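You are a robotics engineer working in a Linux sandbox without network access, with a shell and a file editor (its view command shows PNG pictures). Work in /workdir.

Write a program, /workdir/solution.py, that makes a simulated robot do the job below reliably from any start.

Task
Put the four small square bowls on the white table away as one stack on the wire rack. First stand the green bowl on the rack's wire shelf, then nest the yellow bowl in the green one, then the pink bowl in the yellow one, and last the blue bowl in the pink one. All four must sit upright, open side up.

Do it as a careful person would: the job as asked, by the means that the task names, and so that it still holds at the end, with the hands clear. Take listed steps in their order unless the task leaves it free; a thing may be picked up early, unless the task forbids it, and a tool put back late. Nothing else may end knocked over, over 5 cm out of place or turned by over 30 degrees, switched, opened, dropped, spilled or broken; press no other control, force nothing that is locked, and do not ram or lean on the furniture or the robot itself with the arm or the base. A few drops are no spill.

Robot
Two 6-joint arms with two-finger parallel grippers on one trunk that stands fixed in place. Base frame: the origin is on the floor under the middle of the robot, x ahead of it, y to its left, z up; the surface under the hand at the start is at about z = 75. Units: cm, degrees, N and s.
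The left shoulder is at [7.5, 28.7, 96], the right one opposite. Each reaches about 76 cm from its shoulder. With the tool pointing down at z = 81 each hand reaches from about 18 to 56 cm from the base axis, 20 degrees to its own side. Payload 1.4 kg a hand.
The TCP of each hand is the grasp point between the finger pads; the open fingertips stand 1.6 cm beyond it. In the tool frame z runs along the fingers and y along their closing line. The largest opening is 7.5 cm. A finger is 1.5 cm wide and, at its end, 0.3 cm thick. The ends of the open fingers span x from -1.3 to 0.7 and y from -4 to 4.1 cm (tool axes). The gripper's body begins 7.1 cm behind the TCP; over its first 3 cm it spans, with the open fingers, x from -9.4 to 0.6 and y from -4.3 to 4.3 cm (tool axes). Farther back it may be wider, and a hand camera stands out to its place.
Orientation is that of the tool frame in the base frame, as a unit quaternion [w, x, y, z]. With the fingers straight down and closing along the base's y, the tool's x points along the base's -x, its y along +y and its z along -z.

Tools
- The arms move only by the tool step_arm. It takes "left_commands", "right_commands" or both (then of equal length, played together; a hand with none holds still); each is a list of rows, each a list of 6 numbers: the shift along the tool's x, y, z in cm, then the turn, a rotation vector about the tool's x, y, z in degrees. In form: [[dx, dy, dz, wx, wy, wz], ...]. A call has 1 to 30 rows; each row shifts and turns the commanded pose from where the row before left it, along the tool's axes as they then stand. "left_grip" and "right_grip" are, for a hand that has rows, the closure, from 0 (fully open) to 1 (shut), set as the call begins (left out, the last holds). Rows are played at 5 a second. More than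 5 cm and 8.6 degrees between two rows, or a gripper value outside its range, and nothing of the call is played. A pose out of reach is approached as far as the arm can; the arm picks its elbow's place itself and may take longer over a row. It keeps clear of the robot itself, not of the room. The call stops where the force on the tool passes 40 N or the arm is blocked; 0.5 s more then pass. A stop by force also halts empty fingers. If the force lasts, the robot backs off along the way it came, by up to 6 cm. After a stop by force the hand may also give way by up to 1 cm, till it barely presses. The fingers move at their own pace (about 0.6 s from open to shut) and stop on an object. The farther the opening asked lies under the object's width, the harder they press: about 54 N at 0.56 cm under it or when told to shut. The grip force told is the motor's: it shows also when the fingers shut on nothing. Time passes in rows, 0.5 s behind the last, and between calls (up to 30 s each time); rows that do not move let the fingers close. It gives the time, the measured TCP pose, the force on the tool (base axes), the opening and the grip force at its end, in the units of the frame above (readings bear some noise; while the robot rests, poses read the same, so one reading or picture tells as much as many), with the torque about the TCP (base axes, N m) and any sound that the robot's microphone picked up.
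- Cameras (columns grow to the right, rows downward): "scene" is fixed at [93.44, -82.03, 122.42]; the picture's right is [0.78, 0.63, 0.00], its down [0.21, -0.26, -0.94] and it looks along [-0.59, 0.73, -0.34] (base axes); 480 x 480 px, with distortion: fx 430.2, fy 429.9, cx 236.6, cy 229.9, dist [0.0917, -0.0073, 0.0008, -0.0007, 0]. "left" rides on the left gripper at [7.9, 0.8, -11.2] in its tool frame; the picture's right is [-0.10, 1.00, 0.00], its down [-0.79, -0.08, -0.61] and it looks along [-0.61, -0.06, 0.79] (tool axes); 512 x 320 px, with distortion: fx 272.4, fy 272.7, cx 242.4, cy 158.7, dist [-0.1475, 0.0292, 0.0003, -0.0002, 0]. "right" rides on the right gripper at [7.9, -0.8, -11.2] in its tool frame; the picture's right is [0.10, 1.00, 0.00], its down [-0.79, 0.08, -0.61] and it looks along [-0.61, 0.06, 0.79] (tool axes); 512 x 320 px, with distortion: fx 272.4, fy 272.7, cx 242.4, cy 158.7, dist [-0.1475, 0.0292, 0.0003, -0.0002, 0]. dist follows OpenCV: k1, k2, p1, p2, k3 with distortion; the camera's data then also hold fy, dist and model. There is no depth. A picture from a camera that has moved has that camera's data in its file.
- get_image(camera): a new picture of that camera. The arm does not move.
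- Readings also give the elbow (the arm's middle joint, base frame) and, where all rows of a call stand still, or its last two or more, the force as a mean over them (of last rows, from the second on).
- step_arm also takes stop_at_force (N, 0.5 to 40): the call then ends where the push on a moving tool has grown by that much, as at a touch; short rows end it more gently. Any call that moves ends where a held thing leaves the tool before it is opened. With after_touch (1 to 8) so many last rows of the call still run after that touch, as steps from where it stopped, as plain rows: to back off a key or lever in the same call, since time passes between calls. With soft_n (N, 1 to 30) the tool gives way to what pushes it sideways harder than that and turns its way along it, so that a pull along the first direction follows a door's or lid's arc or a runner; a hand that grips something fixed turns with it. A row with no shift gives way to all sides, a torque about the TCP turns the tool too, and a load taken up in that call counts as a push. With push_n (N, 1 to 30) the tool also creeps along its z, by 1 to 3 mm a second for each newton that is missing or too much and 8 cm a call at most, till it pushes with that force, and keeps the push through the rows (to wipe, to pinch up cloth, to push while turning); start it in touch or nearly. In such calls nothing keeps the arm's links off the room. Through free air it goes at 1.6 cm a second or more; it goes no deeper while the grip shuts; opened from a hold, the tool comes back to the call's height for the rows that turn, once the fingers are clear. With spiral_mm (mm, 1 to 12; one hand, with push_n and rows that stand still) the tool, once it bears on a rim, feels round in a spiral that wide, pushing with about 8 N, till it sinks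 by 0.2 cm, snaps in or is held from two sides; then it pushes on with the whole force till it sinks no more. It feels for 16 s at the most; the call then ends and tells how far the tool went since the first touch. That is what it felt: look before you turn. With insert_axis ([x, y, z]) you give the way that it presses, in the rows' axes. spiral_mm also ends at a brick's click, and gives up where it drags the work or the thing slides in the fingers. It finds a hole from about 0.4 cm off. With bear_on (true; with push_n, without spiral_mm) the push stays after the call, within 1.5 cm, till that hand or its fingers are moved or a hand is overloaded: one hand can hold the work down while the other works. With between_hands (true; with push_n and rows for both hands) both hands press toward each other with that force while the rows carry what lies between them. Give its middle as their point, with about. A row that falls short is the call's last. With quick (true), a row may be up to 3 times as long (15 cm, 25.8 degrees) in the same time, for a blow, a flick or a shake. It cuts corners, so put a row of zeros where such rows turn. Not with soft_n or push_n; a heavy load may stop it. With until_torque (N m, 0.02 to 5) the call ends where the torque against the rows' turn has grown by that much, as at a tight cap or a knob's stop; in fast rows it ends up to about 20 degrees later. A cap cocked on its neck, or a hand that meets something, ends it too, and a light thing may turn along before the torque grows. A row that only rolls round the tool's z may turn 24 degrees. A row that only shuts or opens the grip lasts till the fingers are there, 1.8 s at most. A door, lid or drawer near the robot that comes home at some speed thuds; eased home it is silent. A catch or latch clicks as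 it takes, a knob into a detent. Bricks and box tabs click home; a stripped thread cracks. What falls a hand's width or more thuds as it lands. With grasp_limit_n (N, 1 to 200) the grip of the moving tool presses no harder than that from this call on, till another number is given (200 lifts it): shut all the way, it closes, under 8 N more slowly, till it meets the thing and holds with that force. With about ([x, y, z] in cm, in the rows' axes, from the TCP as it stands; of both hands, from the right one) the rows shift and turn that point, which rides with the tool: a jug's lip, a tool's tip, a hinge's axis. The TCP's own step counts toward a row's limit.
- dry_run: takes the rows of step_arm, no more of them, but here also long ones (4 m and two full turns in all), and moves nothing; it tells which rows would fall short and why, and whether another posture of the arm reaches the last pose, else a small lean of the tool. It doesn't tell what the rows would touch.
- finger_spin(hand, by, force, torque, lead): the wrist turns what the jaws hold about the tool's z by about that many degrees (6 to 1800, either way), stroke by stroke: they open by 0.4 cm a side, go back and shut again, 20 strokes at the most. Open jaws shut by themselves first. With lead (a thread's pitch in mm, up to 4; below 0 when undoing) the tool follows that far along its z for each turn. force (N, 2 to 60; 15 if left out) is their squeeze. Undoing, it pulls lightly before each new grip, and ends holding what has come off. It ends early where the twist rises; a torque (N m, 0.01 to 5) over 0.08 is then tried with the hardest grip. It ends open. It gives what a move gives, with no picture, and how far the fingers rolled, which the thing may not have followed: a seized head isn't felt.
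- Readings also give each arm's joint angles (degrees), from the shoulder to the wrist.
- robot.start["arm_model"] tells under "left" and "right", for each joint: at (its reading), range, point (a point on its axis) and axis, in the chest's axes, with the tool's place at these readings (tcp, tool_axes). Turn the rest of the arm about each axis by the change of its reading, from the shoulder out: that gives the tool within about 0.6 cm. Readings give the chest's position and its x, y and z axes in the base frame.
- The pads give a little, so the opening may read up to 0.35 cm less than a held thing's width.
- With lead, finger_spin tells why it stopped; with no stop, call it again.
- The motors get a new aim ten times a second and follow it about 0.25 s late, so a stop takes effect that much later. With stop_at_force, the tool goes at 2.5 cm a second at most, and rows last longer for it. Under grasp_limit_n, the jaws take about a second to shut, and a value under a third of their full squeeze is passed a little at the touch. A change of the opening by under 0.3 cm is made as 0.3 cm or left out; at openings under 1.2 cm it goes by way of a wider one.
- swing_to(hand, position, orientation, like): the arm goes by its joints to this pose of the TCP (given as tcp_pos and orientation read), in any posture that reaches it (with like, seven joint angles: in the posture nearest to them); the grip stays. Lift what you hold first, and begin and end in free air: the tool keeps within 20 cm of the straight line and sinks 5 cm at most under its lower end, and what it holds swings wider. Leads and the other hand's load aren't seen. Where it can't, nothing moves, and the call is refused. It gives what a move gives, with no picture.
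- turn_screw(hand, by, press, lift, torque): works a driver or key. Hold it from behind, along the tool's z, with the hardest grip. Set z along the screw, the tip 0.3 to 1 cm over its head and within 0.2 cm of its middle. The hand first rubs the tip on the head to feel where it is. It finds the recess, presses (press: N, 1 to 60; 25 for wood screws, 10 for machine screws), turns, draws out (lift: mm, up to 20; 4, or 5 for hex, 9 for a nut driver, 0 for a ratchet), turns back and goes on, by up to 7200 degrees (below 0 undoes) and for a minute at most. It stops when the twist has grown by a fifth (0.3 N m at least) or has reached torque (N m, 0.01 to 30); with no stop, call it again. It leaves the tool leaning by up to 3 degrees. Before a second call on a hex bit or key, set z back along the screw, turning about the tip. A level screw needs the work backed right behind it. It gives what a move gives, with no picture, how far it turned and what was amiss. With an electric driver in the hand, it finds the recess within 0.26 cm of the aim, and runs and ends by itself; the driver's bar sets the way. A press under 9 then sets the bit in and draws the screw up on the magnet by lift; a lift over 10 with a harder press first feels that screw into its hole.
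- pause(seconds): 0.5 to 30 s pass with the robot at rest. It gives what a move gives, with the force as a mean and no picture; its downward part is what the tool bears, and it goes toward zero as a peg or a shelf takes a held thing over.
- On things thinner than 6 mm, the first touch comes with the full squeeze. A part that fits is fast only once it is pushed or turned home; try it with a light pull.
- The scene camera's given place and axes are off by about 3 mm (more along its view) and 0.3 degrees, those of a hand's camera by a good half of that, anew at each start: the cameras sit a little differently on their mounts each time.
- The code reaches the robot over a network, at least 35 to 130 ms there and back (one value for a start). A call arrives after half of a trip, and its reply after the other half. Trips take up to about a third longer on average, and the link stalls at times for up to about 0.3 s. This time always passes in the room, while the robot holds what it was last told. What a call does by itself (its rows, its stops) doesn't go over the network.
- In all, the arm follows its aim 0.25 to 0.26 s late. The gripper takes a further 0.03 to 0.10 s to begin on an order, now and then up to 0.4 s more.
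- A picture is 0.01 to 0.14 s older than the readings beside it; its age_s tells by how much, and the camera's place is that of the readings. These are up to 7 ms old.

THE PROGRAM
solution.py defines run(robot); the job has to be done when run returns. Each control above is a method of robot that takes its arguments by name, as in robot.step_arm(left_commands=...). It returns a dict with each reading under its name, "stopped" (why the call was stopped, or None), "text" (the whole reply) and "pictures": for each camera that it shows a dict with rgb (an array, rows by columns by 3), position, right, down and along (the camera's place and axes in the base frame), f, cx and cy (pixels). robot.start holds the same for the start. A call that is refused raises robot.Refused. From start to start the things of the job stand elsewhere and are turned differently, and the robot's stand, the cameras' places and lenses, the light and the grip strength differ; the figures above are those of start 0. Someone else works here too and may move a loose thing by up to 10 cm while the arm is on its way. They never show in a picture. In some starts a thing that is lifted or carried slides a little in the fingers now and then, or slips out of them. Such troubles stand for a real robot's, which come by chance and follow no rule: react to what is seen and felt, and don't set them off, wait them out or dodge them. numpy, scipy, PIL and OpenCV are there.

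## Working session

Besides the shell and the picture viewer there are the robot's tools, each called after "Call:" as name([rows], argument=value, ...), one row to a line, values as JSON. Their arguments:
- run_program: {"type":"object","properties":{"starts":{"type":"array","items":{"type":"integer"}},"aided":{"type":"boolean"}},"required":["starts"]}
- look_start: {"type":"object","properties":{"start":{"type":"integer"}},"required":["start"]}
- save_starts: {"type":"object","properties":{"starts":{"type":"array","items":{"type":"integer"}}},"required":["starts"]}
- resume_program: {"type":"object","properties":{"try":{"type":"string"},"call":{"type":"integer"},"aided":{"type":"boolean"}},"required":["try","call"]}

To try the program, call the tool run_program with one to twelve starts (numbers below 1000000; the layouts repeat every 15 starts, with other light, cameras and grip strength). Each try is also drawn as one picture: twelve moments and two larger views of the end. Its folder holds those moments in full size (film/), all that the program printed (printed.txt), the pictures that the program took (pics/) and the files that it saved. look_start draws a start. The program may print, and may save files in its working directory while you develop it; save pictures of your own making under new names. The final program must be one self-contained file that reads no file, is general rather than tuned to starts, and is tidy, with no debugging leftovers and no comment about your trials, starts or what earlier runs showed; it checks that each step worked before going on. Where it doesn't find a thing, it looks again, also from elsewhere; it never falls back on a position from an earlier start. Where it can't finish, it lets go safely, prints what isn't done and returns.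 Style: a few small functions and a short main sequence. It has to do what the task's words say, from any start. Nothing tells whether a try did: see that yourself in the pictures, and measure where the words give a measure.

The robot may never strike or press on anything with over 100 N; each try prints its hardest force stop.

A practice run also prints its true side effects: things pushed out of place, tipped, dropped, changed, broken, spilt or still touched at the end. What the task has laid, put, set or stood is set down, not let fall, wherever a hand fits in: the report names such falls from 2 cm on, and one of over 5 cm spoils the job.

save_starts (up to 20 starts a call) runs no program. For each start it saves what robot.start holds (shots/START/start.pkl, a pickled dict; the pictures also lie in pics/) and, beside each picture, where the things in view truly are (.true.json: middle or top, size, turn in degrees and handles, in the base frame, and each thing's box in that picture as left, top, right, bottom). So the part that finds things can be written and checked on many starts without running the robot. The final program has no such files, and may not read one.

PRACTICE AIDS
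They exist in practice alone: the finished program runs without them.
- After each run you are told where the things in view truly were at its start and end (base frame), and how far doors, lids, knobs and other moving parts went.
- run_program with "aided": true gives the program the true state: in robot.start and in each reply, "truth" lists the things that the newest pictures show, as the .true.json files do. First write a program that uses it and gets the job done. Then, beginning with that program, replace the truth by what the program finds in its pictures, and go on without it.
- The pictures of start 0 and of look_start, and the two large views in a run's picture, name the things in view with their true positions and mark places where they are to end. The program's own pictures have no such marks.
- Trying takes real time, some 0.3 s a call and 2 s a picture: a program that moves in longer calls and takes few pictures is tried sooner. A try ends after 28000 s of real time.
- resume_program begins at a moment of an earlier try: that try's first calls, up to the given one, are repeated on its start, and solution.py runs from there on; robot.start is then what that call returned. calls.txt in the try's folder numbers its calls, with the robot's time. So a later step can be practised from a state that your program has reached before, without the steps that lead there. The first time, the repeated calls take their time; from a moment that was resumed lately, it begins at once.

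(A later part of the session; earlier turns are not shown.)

```bash
cd /workdir && cat src/e_world.py src/f_plan.py
```

```text
# ---------------------------------------------------------------- what is known of the room

# How far things may be from where they are believed to be: three shifts, then three turns.
FLEX = (0.2, 0.2, 0.2, 0.35, 0.35, 0.35)      # a tool, anew in each posture
STANDING = (5, 5, 0.05, 0.5, 0.5, 30)         # a bowl that stands somewhere on a level surface
RELEASED = (0.4, 0.4, 0.8, 6, 6, 6)           # a bowl that has just been let go
JOSTLED = (0.7, 0.7, 0.03, 0.5, 0.5, 4)       # the stack, once another bowl is put in
GRIPPED = (0.25, 0.1, 0.25, 2, 2, 2)          # the tool on a bowl's wall
SLID = (0.6, 0.1, 0.6, 2, 10, 3)              # the same, after the bowl has slid
ARM_ERROR = (0.7, 0.7, 0.7, 2.2, 2.2, 2.2, 1, 1, 1)    # the six joint readings, then the arm's place
# Boxes (middle, half size) round the robot's beam, and round the rack's shelf and end frames in the rack's frame.
BEAM = ((4, 0, 82), (11.5, 43, 4))
RACK_BOXES = ([((0, 0, 14.6), (16, 10.4, 0.5))] + [((x, 0, 16), (0.6, 10.5, 1.1)) for x in (-15.75, 15.75)]
              + [((x, y, 8), (0.6, 0.6, 8)) for x in (-15.75, 15.75) for y in (-9.95, 9.95)])


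class Belief:
    """A joint Gaussian over the errors of the arms, of the scene camera and of the bowls' poses."""

    def __init__(self):
        self.slots, self.anchors, self.mean, self.cov = {}, {}, np.zeros(0), np.zeros((0, 0))

    def reset(self, name, sigma, anchor=np.eye(4), on=None):
        """Believe anew that something is at a pose, which may be relative to the thing it stands on."""
        if name not in self.slots:
            self.slots[name] = len(self.mean) + np.arange(len(sigma))
            self.mean, self.cov = np.r_[self.mean, np.zeros(len(sigma))], block_diag(self.cov, np.eye(len(sigma)))
        i, self.anchors[name] = self.slots[name], (anchor, on)
        self.mean[i] = self.cov[i] = self.cov[:, i] = 0
        self.loosen(name, sigma)

    def loosen(self, name, sigma):
        self.cov[self.slots[name], self.slots[name]] += np.square(sigma)

    def error(self, name, x=None):
        return (self.mean if x is None else x)[..., self.slots[name]]

    def pose(self, name, x=None):
        anchor, on = self.anchors[name]
        return (self.pose(on, x) if on else np.eye(4)) @ anchor @ nudge(self.error(name, x))

    def tool(self, arm, q, x=None):
        """Where the tool truly is when the joints read q."""
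        error = self.error(arm.hand, x)
        return pose(error[..., 6:]) @ arm.fk(q + error[..., :6]) @ self.pose(f"{arm.hand} flex", x)

    def aim(self, arm, T):
        """What the joints read when the tool truly is at T."""
        error = self.error(arm.hand)
        return arm.ik(pose(-error[6:]) @ T @ inv(self.pose(f"{arm.hand} flex"))) - error[:6]

    def camera(self, view, x=None):
        return self.tool(view.arm, view.angles, x) @ view.arm.mount if view.arm else self.pose("scene", x)

    def observe(self, view, colour, held=False):
        """Fit a bowl where it is expected and take that in. None if it isn't seen there."""
        def seen(x):
            return inv(self.pose("grasp", x) @ view.arm.mount) if held else inv(self.camera(view, x)) @ self.pose(colour, x)

        guess = seen(self.mean)
        _, H = linearise(lambda x: between(guess, seen(x)), self.mean)
        fit, x = view.fit(colour, guess, H @ self.cov @ H.T), self.mean
        if not fit:
            return None
        for _ in range(3):
            miss, H = linearise(lambda x: between(fit.pose, seen(x)) @ fit.evidence[:, :6].T + fit.evidence[:, 6], x)
            miss, doubt = miss + H @ (self.mean - x), H @ self.cov @ H.T + np.eye(6)
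            gain = self.cov @ H.T @ inv(doubt)
            x = self.mean - gain @ miss
        surprise = miss @ inv(doubt) @ miss
        view.why += (fit.share, fit.cost, surprise)  # DEV
        if surprise > 30:
            return None
        self.mean, self.cov = x, self.cov - gain @ doubt @ gain.T
        return fit._replace(cost=fit.cost + surprise / 25)


class World:
    """The robot, and what it has seen of the rack and the bowls."""

    def __init__(self, robot):
        self.robot, self.belief = robot, Belief()
        self.arms = [Arm(robot, hand) for hand in ("left", "right")]
        self.casts = {name: colour_cast(picture["rgb"]) for name, picture in robot.start["pictures"].items()}
        self.shots, self.stack = [], []
        self.rack = self.table = self.held = self.holder = None
        self.belief.reset("scene", (0.3, 0.3, 0.5, 0.3, 0.3, 0.3), camera_pose(robot.start["pictures"]["scene"]))
        for arm in self.arms:
            self.belief.reset(arm.hand, ARM_ERROR)
            self.belief.reset(f"{arm.hand} flex", FLEX)

    def bowl(self, colour):
        return self.belief.pose(colour)

    def standing(self):
        return [colour for colour in ORDER if colour in self.belief.slots and colour != self.held]

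    def tool(self, arm):
        return self.belief.tool(arm, arm.goal)

    def other(self, arm):
        return self.arms[1 - self.arms.index(arm)]

    def look(self, arm=None):
        """Take a picture, with an arm's camera or the scene's, and return the bowls that it shows."""
        name = arm.hand if arm else "scene"
        view = View(self.robot.get_image(camera=name)["pictures"][name], self.casts[name], arm)
        if arm:
            self.belief.reset(f"{arm.hand} flex", FLEX)
        seen = [colour for colour in self.standing()[::-1] if self.belief.observe(view, colour)]
        seen += [colour for colour in ORDER if colour not in seen + self.stack[:-1] + [self.held] and self.find(view, colour)]
        self.shots.append((view, self.belief.camera(view)))
        return seen + [self.held] if arm and arm is self.holder and self.check_hold(view) else seen

    def find(self, view, colour):
        """Search a picture for a bowl anywhere on the table or on the shelf; the stack is found by its top bowl."""
        camera, trials = self.belief.camera(view), []
        lowest, under = (self.stack[0], len(self.stack) - 1) if colour in self.stack else (colour, 0)
        for blob, level in itertools.product(view.blobs(colour)[:3], (SHELF,) if colour in self.stack else (TABLE, SHELF)):
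            ray = camera[:3, :3] @ np.r_[(np.argwhere(blob).mean(0)[::-1] - view.centre) / view.f, 1]
            depth = (level + (RIM + under * NEST if under else RIM / 2) - camera[2, 3]) / ray[2]
            x, y, _ = camera[:3, 3] + depth * ray
            if not (depth > 0 and 0 < x < 110 and abs(y) < 110 and 10 < blob.sum() * (depth / view.f) ** 2 < 160):
                continue
            for yaw in (0, 30, 60):
                trial = copy.deepcopy(self.belief)
                trial.reset(lowest, STANDING, upright(x, y, level, yaw))
                fit = trial.observe(view, colour)
                if fit and fit.share > 0.35:
                    trials.append((fit.cost - fit.share, trial))
        if trials:
            self.belief = min(trials, key=lambda t: t[0])[1]
        return bool(trials)

    def check_hold(self, view):
        """Measure how the held bowl lies in the fingers, which it may have slid in. False if it isn't there."""
        self.belief.loosen("grasp", np.multiply(SLID, 0.15))
        if self.belief.observe(view, self.held, held=True):
            return True
        grasp = self.belief.pose("grasp")
        for turn in (0, 20, -20):
            trial = copy.deepcopy(self.belief)
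            trial.reset("grasp", SLID, grasp @ pose(rotvec=turn * Y))
            if trial.observe(view, self.held, held=True):
                self.belief = trial
                return True
        return False

    def gap(self, arm, q, without=()):
        """How near the arm comes to anything at the readings q, leaving out the bowls `without`."""
        other = self.other(arm)
        boxes = [(pose(), (300, 300, TABLE)), (pose(BEAM[0]), BEAM[1]), (pose(other.base + 100 * Z), (6, 6, 24))]
        boxes += [(pose(centre), [r + 2] * 3) for centre, r in zip(*other.balls(other.goal)) if r > 3]
        boxes += [(self.bowl(c) @ pose(RIM / 2 * Z), (4.5, 4.5, RIM / 2)) for c in self.standing() if c not in without]
        if self.rack is None:
            boxes.append((pose((100, 0, TABLE)), (80, 200, 17)))
        else:
            boxes += [(self.rack @ pose(middle), half) for middle, half in RACK_BOXES]
        error = self.belief.error(arm.hand)
        centres, radii = arm.balls(q + error[:6])
        rigid = finger_points(OPEN) + ([apply(inv(self.belief.pose("grasp")), BOWL[::7])] if arm is self.holder and not without else [])
        points = np.concatenate([centres + error[6:], apply(self.belief.tool(arm, q), np.vstack(rigid))], -2)
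        radii, least = np.r_[radii, np.zeros(points.shape[-2] - len(radii))], np.inf
        for T, half in boxes:
            d = np.abs(apply(inv(T), points)) - half
            least = np.minimum(least, (norm(np.maximum(d, 0), axis=-1) + np.minimum(d.max(-1), 0) - radii).min(-1))
        return least


# ---------------------------------------------------------------- moving about

def outward(arm, T):
    """The level direction from the arm's base to a pose."""
    d = (T[..., :3, 3] - arm.base) * (1, 1, 0)
    return d / norm(d, axis=-1, keepdims=True)


def glide(world, arm, T, within=0.25):
    """Move the tool in a straight line to T."""
    start = world.tool(arm)
    path = world.belief.aim(arm, start @ nudge(np.linspace(0, between(start, T), 20)[1:]))
    if arm.slack(path[-1]) < 0.1 or np.isnan(path).any():
        raise Trouble(f"the {arm.hand} arm cannot reach that far")
    arm.follow(path, pace=1.3)
    arm.settle(within)


def travel(world, arm, goal):
    """Move the arm to the readings `goal` by the shortest of a set of routes that keeps clear of everything."""
    if arm.slack(goal) < 0.1:
        raise Trouble(f"the {arm.hand} arm cannot reach that far")
    ends = np.array([arm.goal, goal])
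    tools, end_gaps = arm.fk(ends), world.gap(arm, ends)
    shifts = grid((0, 5, 10, 16, 23), (0, 6, 13, 21))
    stops = [arm.ik(pose(shifts[:, :1] * Z - shifts[:, 1:] * outward(arm, T)) @ T) for T in tools]
    stops = [np.vstack([q, s[1:][np.isfinite(s[1:]).all(1)].clip(*(arm.limits + [[4], [-4]]))]) for q, s in zip(ends, stops)]

    @functools.lru_cache(None)
    def free(a, b):
        q = spread(a, b, 2.5)
        away = norm(arm.fk(q)[:, None, :3, 3] - tools[:, :3, 3], axis=-1)
        return (world.gap(arm, q) > np.minimum(3.5, (end_gaps - 0.4 + 0.15 * away).min(1))).all()

    routes = [np.array([ends[0], a, b, ends[1]]) for a, b in itertools.product(*stops)]
    for route in sorted(routes, key=lambda r: norm(np.diff(r, axis=0), axis=1).sum()):
        if all(free(tuple(route[i]), tuple(route[i + 1])) for i in (0, 2, 1)):
            arm.follow(np.vstack([spread(a, b, 1) for a, b in zip(route, route[1:])]))
            return arm.settle(0.7)
    raise Trouble(f"the {arm.hand} arm finds no free way")


def park(world, arm):
    """Fold the arm away to its own side, high over the table."""
    goal = np.array([45 * np.sign(arm.base[1]), -12, 92, 80, 0, 0])
    if np.abs(arm.goal - goal).max() > 3:
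        travel(world, arm, goal)


def overlook(world, arm, point, swing=0):
    """Look down on a point from high up with an arm's camera, and return the bowls that are seen."""
    park(world, world.other(arm))
    towards = point - arm.base
    azimuth = np.degrees(np.arctan2(towards[1], towards[0])) + swing
    q = grid([azimuth], np.arange(-40, 41, 4), np.arange(30, 131, 4), np.arange(30, 99, 4), [0], [-swing])
    q = q[arm.slack(q) > 1]
    tools = world.belief.tool(arm, q)
    sight = apply(inv(tools @ arm.mount), point[None])[:, 0]
    cost = (np.abs(np.degrees(np.arctan2(sight[:, 1], sight[:, 2])) + 14) / 5 + np.abs(norm(sight, axis=1) - 36) / 12
            + (180 - tilt_of(tools)) / 20 + np.maximum(102 - tools[:, 2, 3], 0) * 5)
    best = q[np.argsort(cost)[:60]]
    travel(world, arm, best[np.argmax(world.gap(arm, best) > 4)])
    return world.look(arm)


# ---------------------------------------------------------------- choosing grasps and places

def wall_grasp(side, pitch):
    """The tool's pose on a bowl's wall: leaning with the wall, and pitched forward along it."""
    tool = from_axes([side * Y, side * X, -Z], (0, 0, 0)) @ pose(rotvec=-pitch * Y) @ pose((0.4, 0, -0.3))
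    lowest = apply(tool, finger_points(0)[0][:2])[:, 2].min()
    return pose((4.52, 0, RIM), WALL_SLOPE * Y) @ pose((-DEPTH - lowest) * Z) @ tool


PITCHES = grid((1, -1), np.arange(-15, 56, 5))
GRASPS = QUARTERS @ np.array([wall_grasp(*p) for p in PITCHES])[:, None]    # by kind of grasp, then by wall
AWKWARD = np.abs(PITCHES[:, 1] - 15) / 50
BACK = pose(-6.5 * Z)


def raised(arm, T, height):
    """A pose above T, and a little towards the arm, where there is more reach."""
    return pose(height * (Z - 0.3 * outward(arm, T))) @ T


def room(world, arm, tools, without):
    """By how many cm the arm can reach these tool poses, and those above and behind them, clear of other things."""
    q = world.belief.aim(arm, np.stack([tools, raised(arm, tools, HOVER), tools @ BACK], -3))
    spare = np.minimum(arm.slack(q).min(-1), 2)
    ok = spare > 0
    spare[ok] = np.minimum(spare[ok], 2 * (world.gap(arm, q[ok], without).min(-1) - 0.7))
    return spare


def rooms(world, bowls, without):
    """The room for taking or leaving bowls at these poses: by pose, arm, kind of grasp and wall."""
    return np.stack([room(world, arm, bowls[..., None, None, :, :] @ GRASPS, without) for arm in world.arms], -3)


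def merit(*rooms_at_ends):
    """How good each arm and kind of grasp is for carrying a bowl between two places."""
    least = functools.reduce(np.minimum, [r.max(-1) for r in rooms_at_ends])
    return np.where(least > 0.3, least - AWKWARD, -9)


def shelf_spot(world):
    """The place on the shelf, well inside its edges, to which all the bowls are brought most easily."""
    places = grid(np.arange(-9, 9.1, 3), (-4.2, -2.1, 0, 2.1, 4.2), np.arange(0, 90, 15))
    spots = world.rack @ upright(places[:, 0], places[:, 1], SHELF - TABLE, places[:, 2])
    low, high = (rooms(world, spots @ pose(h * Z), ORDER) for h in (0, 3 * NEST + 1))
    merits = []
    for colour, there in zip(ORDER, (low, np.minimum(low, high), high, high)):
        direct = merit(rooms(world, world.bowl(colour), [colour]), there)
        merits.append(np.maximum(direct, merit(there) - 1.3).max((1, 2)))
    score = np.min(merits, 0) + np.mean(merits, 0) - np.abs(places[:, 0]) / 20 - np.abs(places[:, 1]) / 6
    return spots[score.argmax()]


def table_spots(world, colour):
    """Free places on the table, among the things that stand on it."""
    things = [world.bowl(c)[:2, 3] for c in world.standing() if c != colour and c not in world.stack]
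    places = grid(np.arange(24, 80, 4), np.arange(-80, 81, 4), (0, 30, 60))
    spots = upright(places[:, 0], places[:, 1], TABLE, places[:, 2])
    free = (np.abs(apply(inv(world.rack), spots[:, :3, 3])[:, :2]) > (25, 19)).any(1) & (beyond(places[:, :2], world.table) < 0)
    for thing in things:
        free &= norm(places[:, :2] - thing, axis=1) > 13
    return spots[free]


def choose(world, colour, goal):
    """The arm and the grasp for a bowl, and a place on the table if it has to be passed on by way of one."""
    here = rooms(world, world.bowl(colour), [colour])
    there = rooms(world, goal @ pose(Z * bool(world.stack)), ORDER)
    options, stopover = merit(here, there), None
    if options.max() < -0.2:
        spots = table_spots(world, colour)
        midway = rooms(world, spots, [colour])
        first = merit(here, midway)
        both = np.minimum(first.max((1, 2)), merit(midway, there).max((1, 2)))
        if both.max(initial=-9) > options.max() + 0.3:
            options, stopover = first[both.argmax()], spots[both.argmax()]
    if options.max() < -5:
        raise Trouble("no grasp reaches both the bowl and its place")
    arm, kind = np.unravel_index(options.argmax(), options.shape)
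    return world.arms[arm], GRASPS[kind, here[arm, kind].argmax()], stopover
```

```bash
cd /workdir && cat src/g_main.py dev/tail.py dev/res.py dev/show.py
```

```text
# ---------------------------------------------------------------- the steps

def nearest_arms(world, point):
    return sorted(world.arms, key=lambda arm: norm(point - arm.base))


def locate(world, colour):
    """Look for a bowl where it was last seen, then with the scene camera, then all over the table."""
    def last_seen(swing):
        point = world.bowl(colour)[:3, 3]
        return colour in overlook(world, nearest_arms(world, point)[0], point, swing)

    if colour in world.belief.slots and last_seen(0):
        return
    for arm in world.arms:
        park(world, arm)
    if colour in world.look() or colour in world.belief.slots and (last_seen(20) or last_seen(-20)):
        return
    for reach, arm, azimuth in itertools.product((45, 22), world.arms, np.radians((0, 40, -40, 75, -75))):
        if colour in overlook(world, arm, arm.base + (reach * np.cos(azimuth), reach * np.sin(azimuth), TABLE)):
            return
    raise Trouble(f"the {colour} bowl is nowhere to be seen")


def locate_rack(world):
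    """Find the rack in the latest pictures, and look at it from above until it shows where it was expected."""
    for swing in (0, 15, -15, 0):
        guess, _ = find_rack(world.shots[-3:])
        point = guess[:3, 3] + 12 * Z
        overlook(world, nearest_arms(world, point)[0], point, swing)
        rack, clarity = find_rack(world.shots[-4:])
        if clarity > 0.2 and norm(rack[:3, 3] - guess[:3, 3]) < 6:
            world.rack = rack
            return
    raise Trouble("the rack is nowhere to be seen")


def survey(world):
    """Raise the hands, and find the bowls and the rack."""
    for arm in world.arms:
        arm.follow(arm.ik(pose(np.linspace(0, max(99 - arm.fk(arm.goal)[2, 3], 0), 10)[:, None] * Z) @ arm.fk(arm.goal)))
        park(world, arm)
        arm.grip(0)  # DEV
        arm.grip(OPEN)
    world.look()
    middle = np.mean([world.bowl(c)[:3, 3] for c in world.standing()] or [(45, 0, TABLE)], 0)
    for arm in nearest_arms(world, middle)[::-1]:
        overlook(world, arm, (middle + (50, np.clip(middle[1], -30, 30), TABLE)) / 2)
    locate_rack(world)
    for colour in ORDER:
        if colour not in world.standing():
            locate(world, colour)
    corners = [world.bowl(c)[:2, 3] for c in ORDER] + list(apply(world.rack, grid((-16, 16), (-10, 10), [0]))[:, :2])
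    world.table = cv2.convexHull(np.float32(corners))[:, 0].astype(float)


def unmoved(world, arm, colour):
    """Look, and make sure that a bowl is still about where it was."""
    before = world.bowl(colour)
    if colour not in world.look(arm):
        raise Trouble(f"the {colour} bowl is not in sight")
    change = between(before, world.bowl(colour))
    if norm(change[:3]) > 2.5 or norm(change[3:]) > 20:
        raise Trouble(f"the {colour} bowl has moved")


def back_off(world, arm):
    """Draw the open fingers back from a bowl's wall."""
    glide(world, arm, world.tool(arm) @ BACK, within=1)


def look_at_load(world, arm):
    """Make sure that the bowl is still in the hand, and return the bowls that are seen."""
    if arm.opening < EMPTY:
        raise Trouble(f"the {world.held} bowl is not in the hand")
    seen = world.look(arm)
    if world.held not in seen:
        raise Trouble(f"the {world.held} bowl does not lie in the hand as it should")
    return seen


def pick(world, arm, colour, grasp):
    park(world, world.other(arm))
    travel(world, arm, world.belief.aim(arm, world.bowl(colour) @ grasp @ BACK))
    unmoved(world, arm, colour)
    glide(world, arm, world.bowl(colour) @ grasp)
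    unmoved(world, arm, colour)
    if norm(between(world.belief.tool(arm, arm.angles), world.bowl(colour) @ grasp)[:3]) > 0.3:
        glide(world, arm, world.bowl(colour) @ grasp)
    arm.grip(0)
    world.held, world.holder = colour, arm
    world.belief.reset("grasp", GRIPPED, grasp)
    glide(world, arm, raised(arm, world.tool(arm), HOVER), within=1)
    look_at_load(world, arm)


def tool_for(world, arm, goal, nesting):
    """The tool's pose for letting the bowl go at its goal, tipped a little where the reach needs it."""
    for tip in (0, 2, 4, 6, 8):
        tipped = goal.copy()
        tipped[:3, :3] = pose(rotvec=tip * np.cross(outward(arm, goal), Z))[:3, :3] @ goal[:3, :3]
        tool = tipped @ world.belief.pose("grasp")
        if nesting:
            fingertips = apply(inv(world.bowl(world.stack[-1])) @ tool, np.vstack(finger_points(0)))[:, 2].min()
            tool[2, 3] += max(RIM + 0.55 - fingertips, 0.3)
        if arm.slack(world.belief.aim(arm, np.array([tool, raised(arm, tool, HOVER - nesting)]))).min() > 0.3:
            return tool
    raise Trouble("the place is out of reach with the bowl held like this")


def best_turn(world, arm, goal):
    """Which of the four ways round the held bowl is best put at its goal."""
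    return QUARTERS[room(world, arm, goal @ QUARTERS @ world.belief.pose("grasp"), ORDER).argmax()]


def let_go(world, arm, opening):
    arm.grip(opening)
    world.held = world.holder = None
    back_off(world, arm)
    arm.grip(OPEN)


def set_down(world, arm, spot):
    """Stand the held bowl at a spot on the shelf or on the table."""
    spot = spot @ best_turn(world, arm, spot)
    travel(world, arm, world.belief.aim(arm, raised(arm, tool_for(world, arm, spot, False), HOVER)))
    look_at_load(world, arm)
    glide(world, arm, raised(arm, tool_for(world, arm, spot, False), 1))
    glide(world, arm, tool_for(world, arm, spot, False), within=np.inf)
    world.belief.reset(world.held, (1, 1, 0.1, 3, 3, 8), spot)
    let_go(world, arm, OPEN)


def top_of_stack(world):
    """Where a bowl comes to stand, upright, in the top one of the stack."""
    top = world.bowl(world.stack[-1])
    x, y, z = apply(top, (RIM * Z)[None])[0]
    return upright(x, y, z - RIM + NEST, np.degrees(np.arctan2(top[1, 0], top[0, 0])))


def nest(world, arm):
    """Lower the held bowl into the stack until the outer finger is just over the rim, and let it slip home."""
    for _ in range(3):
        expected = top_of_stack(world)
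        turn = best_turn(world, arm, expected)
        travel(world, arm, world.belief.aim(arm, raised(arm, tool_for(world, arm, expected @ turn, True), HOVER - 1)))
        if not set(world.stack) & set(look_at_load(world, arm)):
            locate(world, world.stack[-1])
        elif norm(between(expected, top_of_stack(world))[:3]) < 2:
            break
    else:
        raise Trouble("the stack is not where it was")
    glide(world, arm, raised(arm, tool_for(world, arm, top_of_stack(world) @ turn, True), 1.5))
    look_at_load(world, arm)
    glide(world, arm, tool_for(world, arm, top_of_stack(world) @ turn, True), within=0.3)
    world.belief.loosen(world.stack[0], JOSTLED)
    world.belief.reset(world.held, RELEASED, pose(NEST * Z), on=world.stack[-1])
    let_go(world, arm, 1.5)


def in_place(world, colour):
    """Whether a bowl sits upright where it belongs: on the shelf, or deep in the top bowl of the stack."""
    bowl = world.bowl(colour)
    if world.stack:
        offset = between(world.bowl(world.stack[-1]), bowl)[:3] - NEST * Z
        return (np.abs(offset) < (1, 1, 0.6)).all() and tilt_of(bowl) < 10
    offset = between(world.rack, bowl)[:3] - (SHELF - TABLE) * Z
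    return (np.abs(offset) < (11.5, 6.5, 0.8)).all() and tilt_of(bowl) < 6


def free_hands(world):
    """After a mishap, put down what is still held, and draw the fingers back from whatever they are at."""
    arm = world.holder
    if arm and arm.opening > EMPTY:
        spots = table_spots(world, world.held)
        spare = room(world, arm, spots[:, None] @ QUARTERS @ world.belief.pose("grasp"), [world.held]).max(1)
        set_down(world, arm, spots[np.argmax(spare - norm(spots[:, :2, 3] - world.tool(arm)[:2, 3], axis=1) / 40)])
    world.held = world.holder = None
    for arm in world.arms:
        arm.grip(OPEN)
        if world.gap(arm, arm.goal) < 1.5:
            back_off(world, arm)


def put_away(world, colour):
    """Bring a bowl to its place, by way of the table if need be. After a mishap, look afresh and go on from there."""
    trouble = None
    for _ in range(10):
        try:
            if trouble:
                free_hands(world)
                locate(world, colour)
            if not in_place(world, colour):
                goal = top_of_stack(world) if world.stack else shelf_spot(world)
                arm, grasp, stopover = choose(world, colour, goal)
                pick(world, arm, colour, grasp)
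                if stopover is not None or not world.stack:
                    set_down(world, arm, goal if stopover is None else stopover)
                else:
                    nest(world, arm)
                if colour not in world.look(arm):
                    locate(world, colour)
            if in_place(world, colour):
                world.stack.append(colour)
                return
            trouble = None
        except Trouble as error:
            trouble = error
    raise trouble or Trouble(f"the {colour} bowl does not sit right")


def run(robot):
    world = World(robot)
    try:
        survey(world)
        for colour in ORDER:
            put_away(world, colour)
    except Trouble as trouble:
        print(f"Not put away: {', '.join(ORDER[len(world.stack):])}, because {trouble}.")
    try:
        free_hands(world)
        for arm in world.arms:
            park(world, arm)
    except Trouble as trouble:
        print(f"The hands are not clear, because {trouble}.")


# ================================================================ development logging
import pickle, time, traceback
np.set_printoptions(precision=2, suppress=True, linewidth=200)
_LOG = []; _TXT = open('log.txt', 'w'); _S = {}
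def say(*a): print(*a, file=_TXT, flush=True)
def brief(T): return '(%.2f %.2f %.2f yaw %.1f tilt %.1f)' % (*T[:3, 3], np.degrees(np.arctan2(T[1, 0] - T[0, 1], T[0, 0] + T[1, 1])), tilt_of(T))
class Spy:
    def __init__(s, robot): s._r = robot; s.start = robot.start; s.Refused = robot.Refused; s.last = robot.start; s.n = 0
    def __getattr__(s, name):
        def call(**k):
            r = getattr(s._r, name)(**k); s.last = r; s.n += 1
            if name == 'get_image': s.pic = r['pictures'][k['camera']]
            if name == 'step_arm':
                h = 'left' if 'left_commands' in k else 'right'; s.arm_reply = r; _S['t'] = r['t']
                say('   call', s.n, h, len(k[h + '_commands']), 'rows t', r['t'], 'tcp', r[h + '_tcp_pos'], 'F', r[h + '_force'], 'w', r[h + '_gripper_width'], r[h + '_finger_force'], r['stopped'] or '', [(x, r[x]) for x in r if 'sound' in x or 'short' in x or 'hear' in x] or '')
                if r['stopped']: say(r['text'])
            return r
        return call
def _truth(world):
    th = world.robot.last.get('truth') or []
    return [t for t in th if t['name'] == 'square bowl']
_look = World.look
def look(self, arm=None):
    before = copy.deepcopy(self.belief); ih = self.belief.pose('grasp') if self.held else None; t0 = time.process_time()
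    seen = _look(self, arm); view, cam = self.shots[-1]
    say('LOOK', len(_LOG), 'call', self.robot.n, arm.hand if arm else 'scene', seen, 'cpu %.1f' % (time.process_time() - t0), 'cal', self.belief.error(arm.hand) if arm else '', self.belief.error(arm.hand + ' flex') if arm else '')
    T = _truth(self); poses = {}
    for c in ORDER:
        if c == self.held: P = self.belief.tool(self.holder, self.holder.angles) @ inv(self.belief.pose('grasp'))
        elif c in self.belief.slots: P = self.bowl(c)
        else: continue
        poses[c] = P
        if c not in seen: continue
        m = (P @ [0, 0, 2.2, 1])[:3]; s = ''
        if T:
            t = min(T, key=lambda t: norm(t['centre'] - m)); yaw = np.degrees(np.arctan2(P[1, 0] - P[0, 1], P[0, 0] + P[1, 1]))
            s = 'err %s yaw %.1f truetilt %s z %s' % (m - t['centre'], (yaw - t['yaw'] + 45) % 90 - 45, t['tilt'], t['foot_top_z'])
        say('      ', c, brief(P), s, ('inhand %s' % self.belief.error('grasp')) if c == self.held else '')
    if T: say('       truth', [(t['centre'], t['yaw'], t['tilt']) for t in T if t['centre'][2] > 77.25 or t['tilt']])
    _LOG.append(dict(call=self.robot.n, hand=arm and arm.hand, pic=self.robot.pic, angles=arm and arm.angles, opening=arm and arm.opening, before=before.__dict__, after=copy.deepcopy(self.belief.__dict__), camera=cam, poses=poses,
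                     seen=seen, held=self.held, holder=self.holder and self.holder.hand, stack=list(self.stack), rack=self.rack, truth=self.robot.last.get('truth')))
    return seen
World.look = look
_observe = Belief.observe
def observe(self, view, colour, held=False):
    view.why = (); r = _observe(self, view, colour, held)
    if view.why and self is _S['w'].belief: say('        obs', colour, 'ok' if r else 'NO', np.array(view.why))
    return r
Belief.observe = observe
_init = World.__init__
def init(self, robot): _init(self, robot); _S['w'] = self
World.__init__ = init
_settle = Arm.settle
def settle(self, within):
    a = between(self.fk(self.angles), self.fk(self.goal)); n = self.robot.n; _settle(self, within); b = between(self.fk(self.angles), self.fk(self.goal))
    say('   settle', within, '%.2f/%.1f -> %.2f/%.1f in' % (norm(a[:3]), norm(a[3:]), norm(b[:3]), norm(b[3:])), self.robot.n - n, 'slack %.1f' % self.slack(self.goal), 'lead', self.lead)
Arm.settle = settle
def _wrap(name, show=None):
    f = globals()[name]
    def g(*a, **k):
        say('>>', name, *[x.hand if isinstance(x, Arm) else x for x in a if isinstance(x, (str, Arm))]); t0 = time.process_time()
        try: r = f(*a, **k)
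        except Trouble as e: say('!! TROUBLE in', name, e); _S.setdefault('troubles', []).append(f'{name}: {e}'); raise
        if show: say('<<', name, show(r, *a), 'cpu %.1f' % (time.process_time() - t0))
        return r
    globals()[name] = g
def _kind(g):
    i = np.abs(GRASPS - g).sum((2, 3)); k, w = np.unravel_index(i.argmin(), i.shape); return PITCHES[k], w
for _n in ('pick', 'nest', 'set_down', 'locate', 'locate_rack', 'free_hands'):
    if _n in globals(): _wrap(_n)
_wrap('find_rack', lambda r, *a: (brief(r[0]), round(float(r[1]), 2)))
_wrap('in_place', lambda r, w, c: (r, between(w.bowl(w.stack[-1]) if w.stack else w.rack, w.bowl(c))[:3].round(2).tolist(), round(float(tilt_of(w.bowl(c))), 1)))
_wrap('shelf_spot', lambda r, w: (brief(r), brief(inv(w.rack) @ r)))
_wrap('choose', lambda r, *a: (r[0].hand, _kind(r[1]), r[2] is not None and brief(r[2])))
_run = run
def run(robot):
    t0 = time.process_time()
    try: _run(Spy(robot))
    except Exception: say(traceback.format_exc()); print(traceback.format_exc()[-400:])
    print('looks', len(_LOG), 'cpu %.0f' % (time.process_time() - t0), 't', _S.get('t'), _S.get('troubles', ''))
    pickle.dump(({k: v for k, v in robot.start.items()}, _LOG), open('log.pkl', 'wb'))
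"""summary of runs: python dev/res.py 009"""
import sys,glob,re,pickle,numpy as np
for d in sorted(sum([glob.glob(f'runs/{a}_start*') for a in sys.argv[1:]],[]),key=lambda d:(d[:8],int(d.split('start')[1]))):
    try: txt=open(d+'/log.txt').read()
    except OSError: print(d,'no log'); continue
    ch=re.findall(r"<< choose \('(\w)\w+', \(array\(\[ *(-?\d)\., +(-?\d+)\.\]\), \S+\), (False|')",txt)
    ip=re.findall(r"<< in_place \(np.True_, (\[.*?\]), ([\d.]+)\)",txt)
    tr=re.findall(r"       truth (.*)",txt); sp=re.findall(r"<< shelf_spot .*', '\((\S+ \S+)",txt)
    print(d[5:],' '.join(f"{h}{'+' if s=='1' else '-'}{p}{'' if r=='False' else 'R'}" for h,s,p,r in ch),'spot',sp[-1:],'| nest',[(eval(a)[2],float(b)) for a,b in ip],'| tilts',[t[2] for t in eval(tr[-1])] if tr else '')
    print('       ',open(d+'/printed.txt').read().strip()[-500:].replace('\n',' | '))
import sys,pickle; sys.path.insert(0,'dev')
from sol import *
from PIL import Image, ImageDraw
class R:
    def __init__(s,st): s.start=st
def load_run(run):
    st,log=pickle.load(open(f'runs/{run}/log.pkl','rb')); return World(R(st)),log
def view_of(w,L):
    arm={a.hand:a for a in w.arms}.get(L['hand'])
    if arm: arm.angles,arm.opening=L['angles'],L['opening']
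    return View(L['pic'],w.casts[L['hand'] or 'scene'],arm)
if __name__=='__main__':
    w,log=load_run(sys.argv[1]); tiles=[]; masks='m' in sys.argv
    for i in [int(a) for a in sys.argv[2:] if a!='m']:
        L=log[i]; v=view_of(w,L); im=np.clip(v.image,0,255).astype(np.uint8); im[~v.clear]=im[~v.clear]//2+np.uint8([0,0,50])
        if masks:
            for c,col in zip(ORDER,[(0,255,0),(255,220,0),(255,100,200),(0,120,255)]): im[v.masks[c]]=col
        im=Image.fromarray(im); D=ImageDraw.Draw(im)
        for c,P in L['poses'].items():
            T=inv(L['camera'])@P
            if apply(T,BOWL)[:,2].min()>1: h=v.hull(T,BOWL); D.line(np.vstack([h,h[:1]]).ravel().tolist(),fill='white' if c in L['seen'] else 'red')
        D.text((4,4),f"{i} {L['hand']} {L['seen']}",fill='red'); tiles.append(im)
    W,H=max(t.size[0] for t in tiles),max(t.size[1] for t in tiles); n=2 if len(tiles)<=4 else 3; M=Image.new('RGB',(W*n,H*((len(tiles)+n-1)//n)))
    for i,t in enumerate(tiles): M.paste(t,(W*(i%n),H*(i//n)))
    M.save('dev/z.png')
```

```bash
cd /workdir && python dev/res.py 009 && ls runs/009_start7 && grep -v "^   call\|settle\|obs " runs/009_start7/log.txt | cut -c1-220 | head -120
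```

```text
009_start1 r+15 r+15 r+15 r+15 spot ['-9.00 0.00'] | nest [(14.94, 0.3), (0.99, 0.2), (0.94, 0.5), (0.89, 0.5)] | tilts [0, 0, 0, 0]
        looks 27 cpu 20 t 158.2
009_start2 r+15 r+15 r+20 r+20 r+20 spot ['-9.00 0.00'] | nest [(14.94, 0.0), (1.03, 0.4), (0.98, 0.5), (0.87, 0.9)] | tilts [0, 0, 0, 0]
        looks 29 cpu 18 t 161.5 ['pick: the green bowl has moved']
009_start3 r-55 l+55 l-50 l-55 spot ['-6.00 2.10'] | nest [(14.94, 1.1), (1.44, 0.6), (1.05, 1.3), (1.0, 1.5)] | tilts [0, 0, 0, 0]
        looks 27 cpu 16 t 173.8
009_start4 r-15 r+15 r+15 r+15 r+15 spot ['0.00 -0.00'] | nest [(14.92, 0.7), (1.0, 0.3), (1.01, 0.8), (0.92, 0.3)] | tilts [0, 0, 0, 0]
        looks 30 cpu 23 t 184.1 ['pick: the yellow bowl is not in sight']
009_start5 r-55 l+40 l+45 l+45 spot ['-3.00 4.20'] | nest [(14.93, 0.5), (0.98, 0.8), (0.94, 1.2), (0.88, 3.5)] | tilts [0, 0, 0, 0]
        looks 28 cpu 16 t 171.8
009_start6 r+15R l+55 l+50 l+55 l+55 spot ['3.00 2.10'] | nest [(14.91, 0.5), (0.97, 0.4), (0.85, 2.2), (0.97, 1.7)] | tilts [0, 0, 0, 0]
        looks 34 cpu 22 t 222.3 ['choose: no grasp reaches both the bowl and its place']
009_start7 r-15R l-55 l-55 l-55 spot ['9.00 4.20'] | nest [(14.92, 0.3), (0.98, 0.4)] | tilts [0, 0]
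        oose: no grasp reaches both the bowl and its place', 'choose: no grasp reaches both the bowl and its place', 'choose: no grasp reaches both the bowl and its place', 'choose: no grasp reaches both the bowl and its place', 'choose: no grasp reaches both the bowl and its place', 'choose: no grasp reaches both the bowl and its place', 'choose: no grasp reaches both the bowl and its place', 'choose: no grasp reaches both the bowl and its place', 'choose: no grasp reaches both the bowl and its place']
009_start8 r+50 r-45 r-50 r-50 spot ['0.00 0.00'] | nest [(14.92, 0.6), (0.93, 1.1), (1.18, 2.9), (0.74, 0.6)] | tilts [0, 0, 0, 0]
        looks 27 cpu 15 t 152.1
009_start9 r+15 r+15 r+15 r+15 r-15 r-15 spot ['0.00 0.00'] | nest [(14.88, 0.5), (0.99, 0.2), (0.95, 0.7), (0.98, 0.9)] | tilts [0, 0, 0, 0]
        looks 35 cpu 20 t 246.7 ['pick: the right arm was stopped (it fell short)', 'set_down: the right arm was stopped (it fell short)', 'free_hands: the right arm was stopped (it fell short)', 'pick: the right arm was stopped (it fell short)', 'locate: the right arm was stopped (it fell short)']
009_start10 r+35 r+40 r-40 r+40 spot ['-6.00 0.00'] | nest [(14.91, 0.4), (0.91, 0.5), (1.04, 0.3), (0.94, 0.8)] | tilts [0, 0, 0, 0]
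        looks 27 cpu 16 t 162.5
009_start11 r+45 r-45 r-50 r+50 spot ['-6.00 4.20'] | nest [(14.93, 0.6), (0.93, 0.9), (0.99, 0.5), (0.9, 0.9)] | tilts [0, 0, 0, 0]
        looks 27 cpu 15 t 154.2
009_start12 l-50 l+40 l+45 l+45 l+50 spot ['0.00 0.00'] | nest [(14.92, 1.4), (0.98, 1.3), (0.99, 2.5), (0.83, 0.9)] | tilts [0, 0, 0, 0]
        looks 34 cpu 17 t 188.2 ['nest: the yellow bowl does not lie in the hand as it should']
calls.txt
film
film.png
log.pkl
log.txt
pics
printed.txt
solution.py
LOOK 0 call 9 scene ['green', 'yellow', 'blue'] cpu 0.4 cal  
       green (66.06 -24.20 75.00 yaw 8.2 tilt 0.1) err [-0.63  0.    0.  ] yaw 0.2 truetilt 0 z [75.0, 79.4] 
       yellow (36.92 -0.43 75.00 yaw -14.2 tilt 0.1) err [-0.98  0.07 -0.  ] yaw 0.8 truetilt 0 z [75.0, 79.4] 
       blue (54.15 -10.74 75.00 yaw 72.4 tilt 0.1) err [-0.75  0.06 -0.  ] yaw 2.4 truetilt 0 z [75.0, 79.4] 
       truth []
LOOK 1 call 11 left ['blue', 'yellow', 'green'] cpu 0.1 cal [-0.23 -0.35 -0.24 -1.92 -0.27 -0.42 -0.95 -0.18  0.01] [ 0.02 -0.03 -0.01 -0.03 -0.08 -0.  ]
       green (66.52 -24.28 74.99 yaw 8.9 tilt 0.2) err [-0.18 -0.07 -0.01] yaw 0.9 truetilt 0 z [75.0, 79.4] 
       yellow (37.74 -0.68 75.01 yaw -15.8 tilt 0.1) err [-0.17 -0.17  0.01] yaw -0.8 truetilt 0 z [75.0, 79.4] 
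       blue (54.75 -10.90 75.00 yaw 71.1 tilt 0.1) err [-0.15 -0.1   0.  ] yaw 1.1 truetilt 0 z [75.0, 79.4] 
       truth []
LOOK 2 call 14 right ['blue', 'yellow', 'green', 'pink'] cpu 0.2 cal [-0.05  0.2   0.19  2.31 -1.6  -0.28  0.29 -0.49  0.22] [-0.01 -0.03 -0.01 -0.06  0.06 -0.  ]
       green (66.44 -24.12 75.00 yaw 8.8 tilt 0.1) err [-0.25  0.08  0.  ] yaw 0.8 truetilt 0 z [75.0, 79.4] 
       yellow (37.55 -0.40 75.01 yaw -15.5 tilt 0.1) err [-0.36  0.1   0.01] yaw -0.5 truetilt 0 z [75.0, 79.4] 
       pink (51.84 16.41 75.00 yaw 32.7 tilt 0.1) err [-0.37  0.21 -0.  ] yaw 1.7 truetilt 0 z [75.0, 79.4] 
       blue (54.60 -10.68 74.99 yaw 70.3 tilt 0.1) err [-0.3   0.12 -0.01] yaw 0.3 truetilt 0 z [75.0, 79.4] 
       truth []
>> locate_rack
>> find_rack
<< find_rack ('(75.60 6.80 75.00 yaw 89.0 tilt 0.0)', 0.02) cpu 6.3
LOOK 3 call 17 left ['blue', 'green'] cpu 0.1 cal [ 0.06 -0.36 -0.26 -2.11 -0.3   0.08 -1.38  0.06 -0.09] [ 0.06  0.04 -0.03  0.02 -0.05  0.07]
       green (66.50 -24.08 75.00 yaw 9.1 tilt 0.1) err [-0.2   0.13 -0.  ] yaw 1.1 truetilt 0 z [75.0, 79.4] 
       blue (54.70 -10.65 75.00 yaw 69.8 tilt 0.3) err [-0.21  0.16 -0.  ] yaw -0.2 truetilt 0 z [75.0, 79.4] 
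       truth []
>> find_rack
<< find_rack ('(76.00 6.80 75.00 yaw 90.0 tilt 0.0)', 0.47) cpu 8.3
>> in_place green
<< in_place (np.False_, [-30.88, 9.5, -0.0], 0.1) cpu 0.0
>> shelf_spot
<< shelf_spot ('(71.80 15.80 89.90 yaw 135.0 tilt 0.0)', '(9.00 4.20 14.90 yaw 45.0 tilt 0.0)') cpu 0.3
>> choose green
<< choose ('right', (array([-1., 15.]), np.int64(2)), '(56.00 4.00 75.00 yaw 60.0 tilt 0.0)') cpu 0.1
>> pick right green
LOOK 4 call 20 right ['green'] cpu 0.1 cal [ 0.08  0.21  0.13  2.62 -1.63 -0.23  0.7  -0.46  0.19] [ 0.02  0.05  0.04  0.01 -0.02 -0.09]
       green (66.47 -24.07 75.00 yaw 8.5 tilt 0.1) err [-0.23  0.13 -0.  ] yaw 0.5 truetilt 0 z [75.0, 79.4] 
       truth []
LOOK 5 call 22 right ['green'] cpu 0.1 cal [ 0.18  0.24  0.11  2.73 -1.52 -0.18  0.76 -0.4   0.2 ] [ 0.12  0.01  0.03  0.03  0.   -0.1 ]
       green (66.46 -24.08 75.00 yaw 8.1 tilt 0.1) err [-0.24  0.12 -0.  ] yaw 0.1 truetilt 0 z [75.0, 79.4] 
       truth []
LOOK 6 call 25 right ['green'] cpu 0.1 cal [ 0.18  0.24  0.11  2.73 -1.52 -0.18  0.76 -0.4   0.2 ] [0. 0. 0. 0. 0. 0.]
       green (64.73 -24.32 78.99 yaw 7.9 tilt 1.9) err [-0.2  -0.02  0.39] yaw -1.1 truetilt 2 z [78.4, 83.2] inhand [ 0.12 -0.02 -0.05 -1.29 -0.06 -0.37]
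       truth [([65.0, -24.3, 80.8], 9.0, 2)]
>> set_down right
LOOK 7 call 27 right ['blue', 'pink', 'green'] cpu 0.1 cal [ 0.12  0.18  0.14  2.86 -1.64 -0.52  0.83 -0.46  0.16] [-0.08 -0.13  0.07  0.14 -0.1  -0.21]
       green (54.61 2.77 79.34 yaw 60.4 tilt 1.1) err [-0.37  0.21  0.14] yaw -0.6 truetilt 1 z [79.1, 83.7] inhand [ 0.13 -0.05 -0.15 -1.62  0.18 -0.2 ]
       pink (51.89 16.50 75.00 yaw 31.2 tilt 0.2) err [-0.32  0.3  -0.  ] yaw 0.2 truetilt 0 z [75.0, 79.4] 
       blue (54.65 -10.64 75.00 yaw 70.2 tilt 0.2) err [-0.26  0.17 -0.  ] yaw 0.2 truetilt 0 z [75.0, 79.4] 
       truth [([55.0, 2.6, 81.4], 61.0, 1)]
LOOK 8 call 34 right ['blue', 'pink', 'green'] cpu 0.1 cal [ 0.08  0.14  0.14  2.89 -1.59 -0.61  0.81 -0.43  0.1 ] [-0.08 -0.09  0.11  0.05 -0.15 -0.08]
       green (56.13 3.87 75.02 yaw 60.0 tilt 0.2) err [-0.38  0.26  0.02] yaw -0.0 truetilt 0 z [75.0, 79.4] 
       pink (51.85 16.53 75.00 yaw 31.0 tilt 0.1) err [-0.35  0.33 -0.  ] yaw -0.0 truetilt 0 z [75.0, 79.4] 
       blue (54.61 -10.63 75.00 yaw 70.3 tilt 0.3) err [-0.29  0.18 -0.  ] yaw 0.3 truetilt 0 z [75.0, 79.4] 
       truth []
>> in_place green
<< in_place (np.False_, [-2.93, 19.87, 0.02], 0.2) cpu 0.0
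>> in_place green
<< in_place (np.False_, [-2.93, 19.87, 0.02], 0.2) cpu 0.0
>> shelf_spot
<< shelf_spot ('(71.80 15.80 89.90 yaw 135.0 tilt 0.0)', '(9.00 4.20 14.90 yaw 45.0 tilt 0.0)') cpu 0.4
>> choose green
!! TROUBLE in choose no grasp reaches both the bowl and its place
>> free_hands
>> locate green
LOOK 9 call 39 left ['blue', 'pink', 'yellow', 'green'] cpu 0.1 cal [ 0.14 -0.39 -0.27 -2.09 -0.21  0.1  -1.48  0.07 -0.1 ] [ 0.01 -0.02 -0.02  0.03 -0.08 -0.13]
       green (56.16 3.89 75.00 yaw 59.8 tilt 0.4) err [-0.35  0.29 -0.  ] yaw -0.2 truetilt 0 z [75.0, 79.4] 
       yellow (37.57 -0.29 75.01 yaw -15.3 tilt 0.1) err [-0.33  0.21  0.01] yaw -0.3 truetilt 0 z [75.0, 79.4] 
       pink (51.86 16.54 75.00 yaw 31.2 tilt 0.1) err [-0.34  0.35  0.  ] yaw 0.2 truetilt 0 z [75.0, 79.4] 
       blue (54.60 -10.62 74.99 yaw 70.2 tilt 0.3) err [-0.3   0.19 -0.01] yaw 0.2 truetilt 0 z [75.0, 79.4] 
       truth []
>> in_place green
<< in_place (np.False_, [-2.91, 19.84, -0.0], 0.4) cpu 0.0
>> shelf_spot
<< shelf_spot ('(71.80 15.80 89.90 yaw 135.0 tilt 0.0)', '(9.00 4.20 14.90 yaw 45.0 tilt 0.0)') cpu 0.3
>> choose green
<< choose ('left', (array([-1., 55.]), np.int64(2)), False) cpu 0.0
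>> pick left green
LOOK 10 call 41 left ['blue', 'yellow', 'green'] cpu 0.2 cal [ 0.27 -0.31 -0.17 -2.2  -0.15  0.33 -1.54  0.02 -0.03] [ 0.09 -0.05  0.01 -0.01  0.08  0.25]
       green (61.98 4.47 74.99 yaw 60.1 tilt 0.1) err [-0.03  0.17 -0.01] yaw 1.1 truetilt 0 z [75.0, 79.4] 
       yellow (37.60 -0.27 75.02 yaw -15.1 tilt 0.3) err [-0.3   0.24  0.02] yaw -0.1 truetilt 0 z [75.0, 79.4] 
       blue (54.62 -10.59 75.00 yaw 70.1 tilt 0.3) err [-0.28  0.22 -0.  ] yaw 0.1 truetilt 0 z [75.0, 79.4] 
       truth []
!! TROUBLE in pick the green bowl has moved
>> free_hands
>> locate green
LOOK 11 call 45 left ['blue', 'pink', 'yellow', 'green'] cpu 0.1 cal [ 0.22 -0.26 -0.04 -2.4  -0.15  0.26 -1.59  0.07  0.07] [-0.04 -0.1  -0.03 -0.01 -0.15  0.09]
       green (61.66 4.61 75.00 yaw 60.3 tilt 0.1) err [-0.34  0.31 -0.  ] yaw 1.3 truetilt 0 z [75.0, 79.4] 
       yellow (37.58 -0.29 75.01 yaw -15.4 tilt 0.4) err [-0.32  0.23  0.01] yaw -0.4 truetilt 0 z [75.0, 79.4] 
       pink (51.88 16.57 75.00 yaw 31.1 tilt 0.1) err [-0.32  0.37  0.  ] yaw 0.1 truetilt 0 z [75.0, 79.4] 
       blue (54.61 -10.61 74.99 yaw 70.1 tilt 0.3) err [-0.28  0.2  -0.01] yaw 0.1 truetilt 0 z [75.0, 79.4] 
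       truth []
>> in_place green
<< in_place (np.False_, [-2.19, 14.34, -0.0], 0.1) cpu 0.0
>> shelf_spot
<< shelf_spot ('(71.80 15.80 89.90 yaw 135.0 tilt 0.0)', '(9.00 4.20 14.90 yaw 45.0 tilt 0.0)') cpu 0.3
>> choose green
<< choose ('left', (array([-1., 55.]), np.int64(2)), False) cpu 0.0
>> pick left green
LOOK 12 call 47 left ['blue', 'green'] cpu 0.1 cal [ 0.24 -0.16 -0.06 -2.46 -0.18  0.29 -1.63  0.07  0.1 ] [ 0.14 -0.05  0.03 -0.07  0.12  0.01]
       green (61.70 4.61 74.99 yaw 60.2 tilt 0.2) err [-0.31  0.31 -0.01] yaw 1.2 truetilt 0 z [75.0, 79.4] 
       blue (54.62 -10.60 75.00 yaw 70.0 tilt 0.3) err [-0.27  0.21 -0.  ] yaw 0.0 truetilt 0 z [75.0, 79.4] 
       truth []
LOOK 13 call 50 left ['blue', 'green'] cpu 0.1 cal [ 0.11 -0.05 -0.16 -2.49 -0.3   0.18 -1.66  0.09  0.08] [ 0.08 -0.25  0.04 -0.02 -0.04  0.11]
       green (61.72 4.59 74.98 yaw 59.9 tilt 0.2) err [-0.29  0.28 -0.02] yaw 0.9 truetilt 0 z [75.0, 79.4] 
       blue (54.64 -10.61 75.00 yaw 70.0 tilt 0.1) err [-0.26  0.19 -0.  ] yaw 0.0 truetilt 0 z [75.0, 79.4] 
       truth []
LOOK 14 call 54 left ['blue', 'green'] cpu 0.1 cal [ 0.12  0.03 -0.19 -2.51 -0.3   0.2  -1.66  0.08  0.09] [ 0.17 -0.06  0.09 -0.03  0.11  0.07]
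       green (60.50 5.57 79.07 yaw 60.0 tilt 0.6) err [-0.28  0.28  0.07] yaw -0.0 truetilt 1 z [79.0, 83.5] inhand [-0.   -0.12  0.12 -0.16  0.43  0.98]
       blue (54.65 -10.61 75.00 yaw 70.0 tilt 0.1) err [-0.25  0.19  0.  ] yaw -0.0 truetilt 0 z [75.0, 79.4] 
       truth [([60.8, 5.3, 81.2], 60.0, 1)]
>> set_down left
LOOK 15 call 56 left ['green'] cpu 0.1 cal [ 0.12  0.03 -0.19 -2.51 -0.3   0.2  -1.66  0.08  0.09] [0. 0. 0. 0. 0. 0.]
       green (70.17 16.27 94.44 yaw 45.5 tilt 0.8) err [-0.2   0.18  0.14] yaw -0.5 truetilt 1 z [94.2, 98.8] inhand [-0.01 -0.12  0.09 -0.14  0.25  1.14]
       truth [([70.4, 16.1, 96.5], 46.0, 1)]
LOOK 16 call 62 left ['blue', 'green'] cpu 0.1 cal [ 0.06  0.04 -0.15 -2.51 -0.3   0.13 -1.6   0.07  0.1 ] [ 0.05 -0.06  0.03  0.14  0.01 -0.1 ]
       green (71.67 16.05 89.92 yaw 45.4 tilt 0.3) err [-0.14  0.45  0.02] yaw 0.4 truetilt 0 z [89.9, 94.3] 
       blue (54.66 -10.65 75.00 yaw 70.0 tilt 0.1) err [-0.24  0.15  0.  ] yaw -0.0 truetilt 0 z [75.0, 79.4] 
       truth [([71.8, 15.6, 92.1], 45.0, 0)]
>> in_place green
<< in_place (np.True_, [9.25, 4.33, 14.92], 0.3) cpu 0.0
>> in_place yellow
<< in_place (np.False_, [-35.62, 12.77, -14.77], 0.4) cpu 0.0
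```

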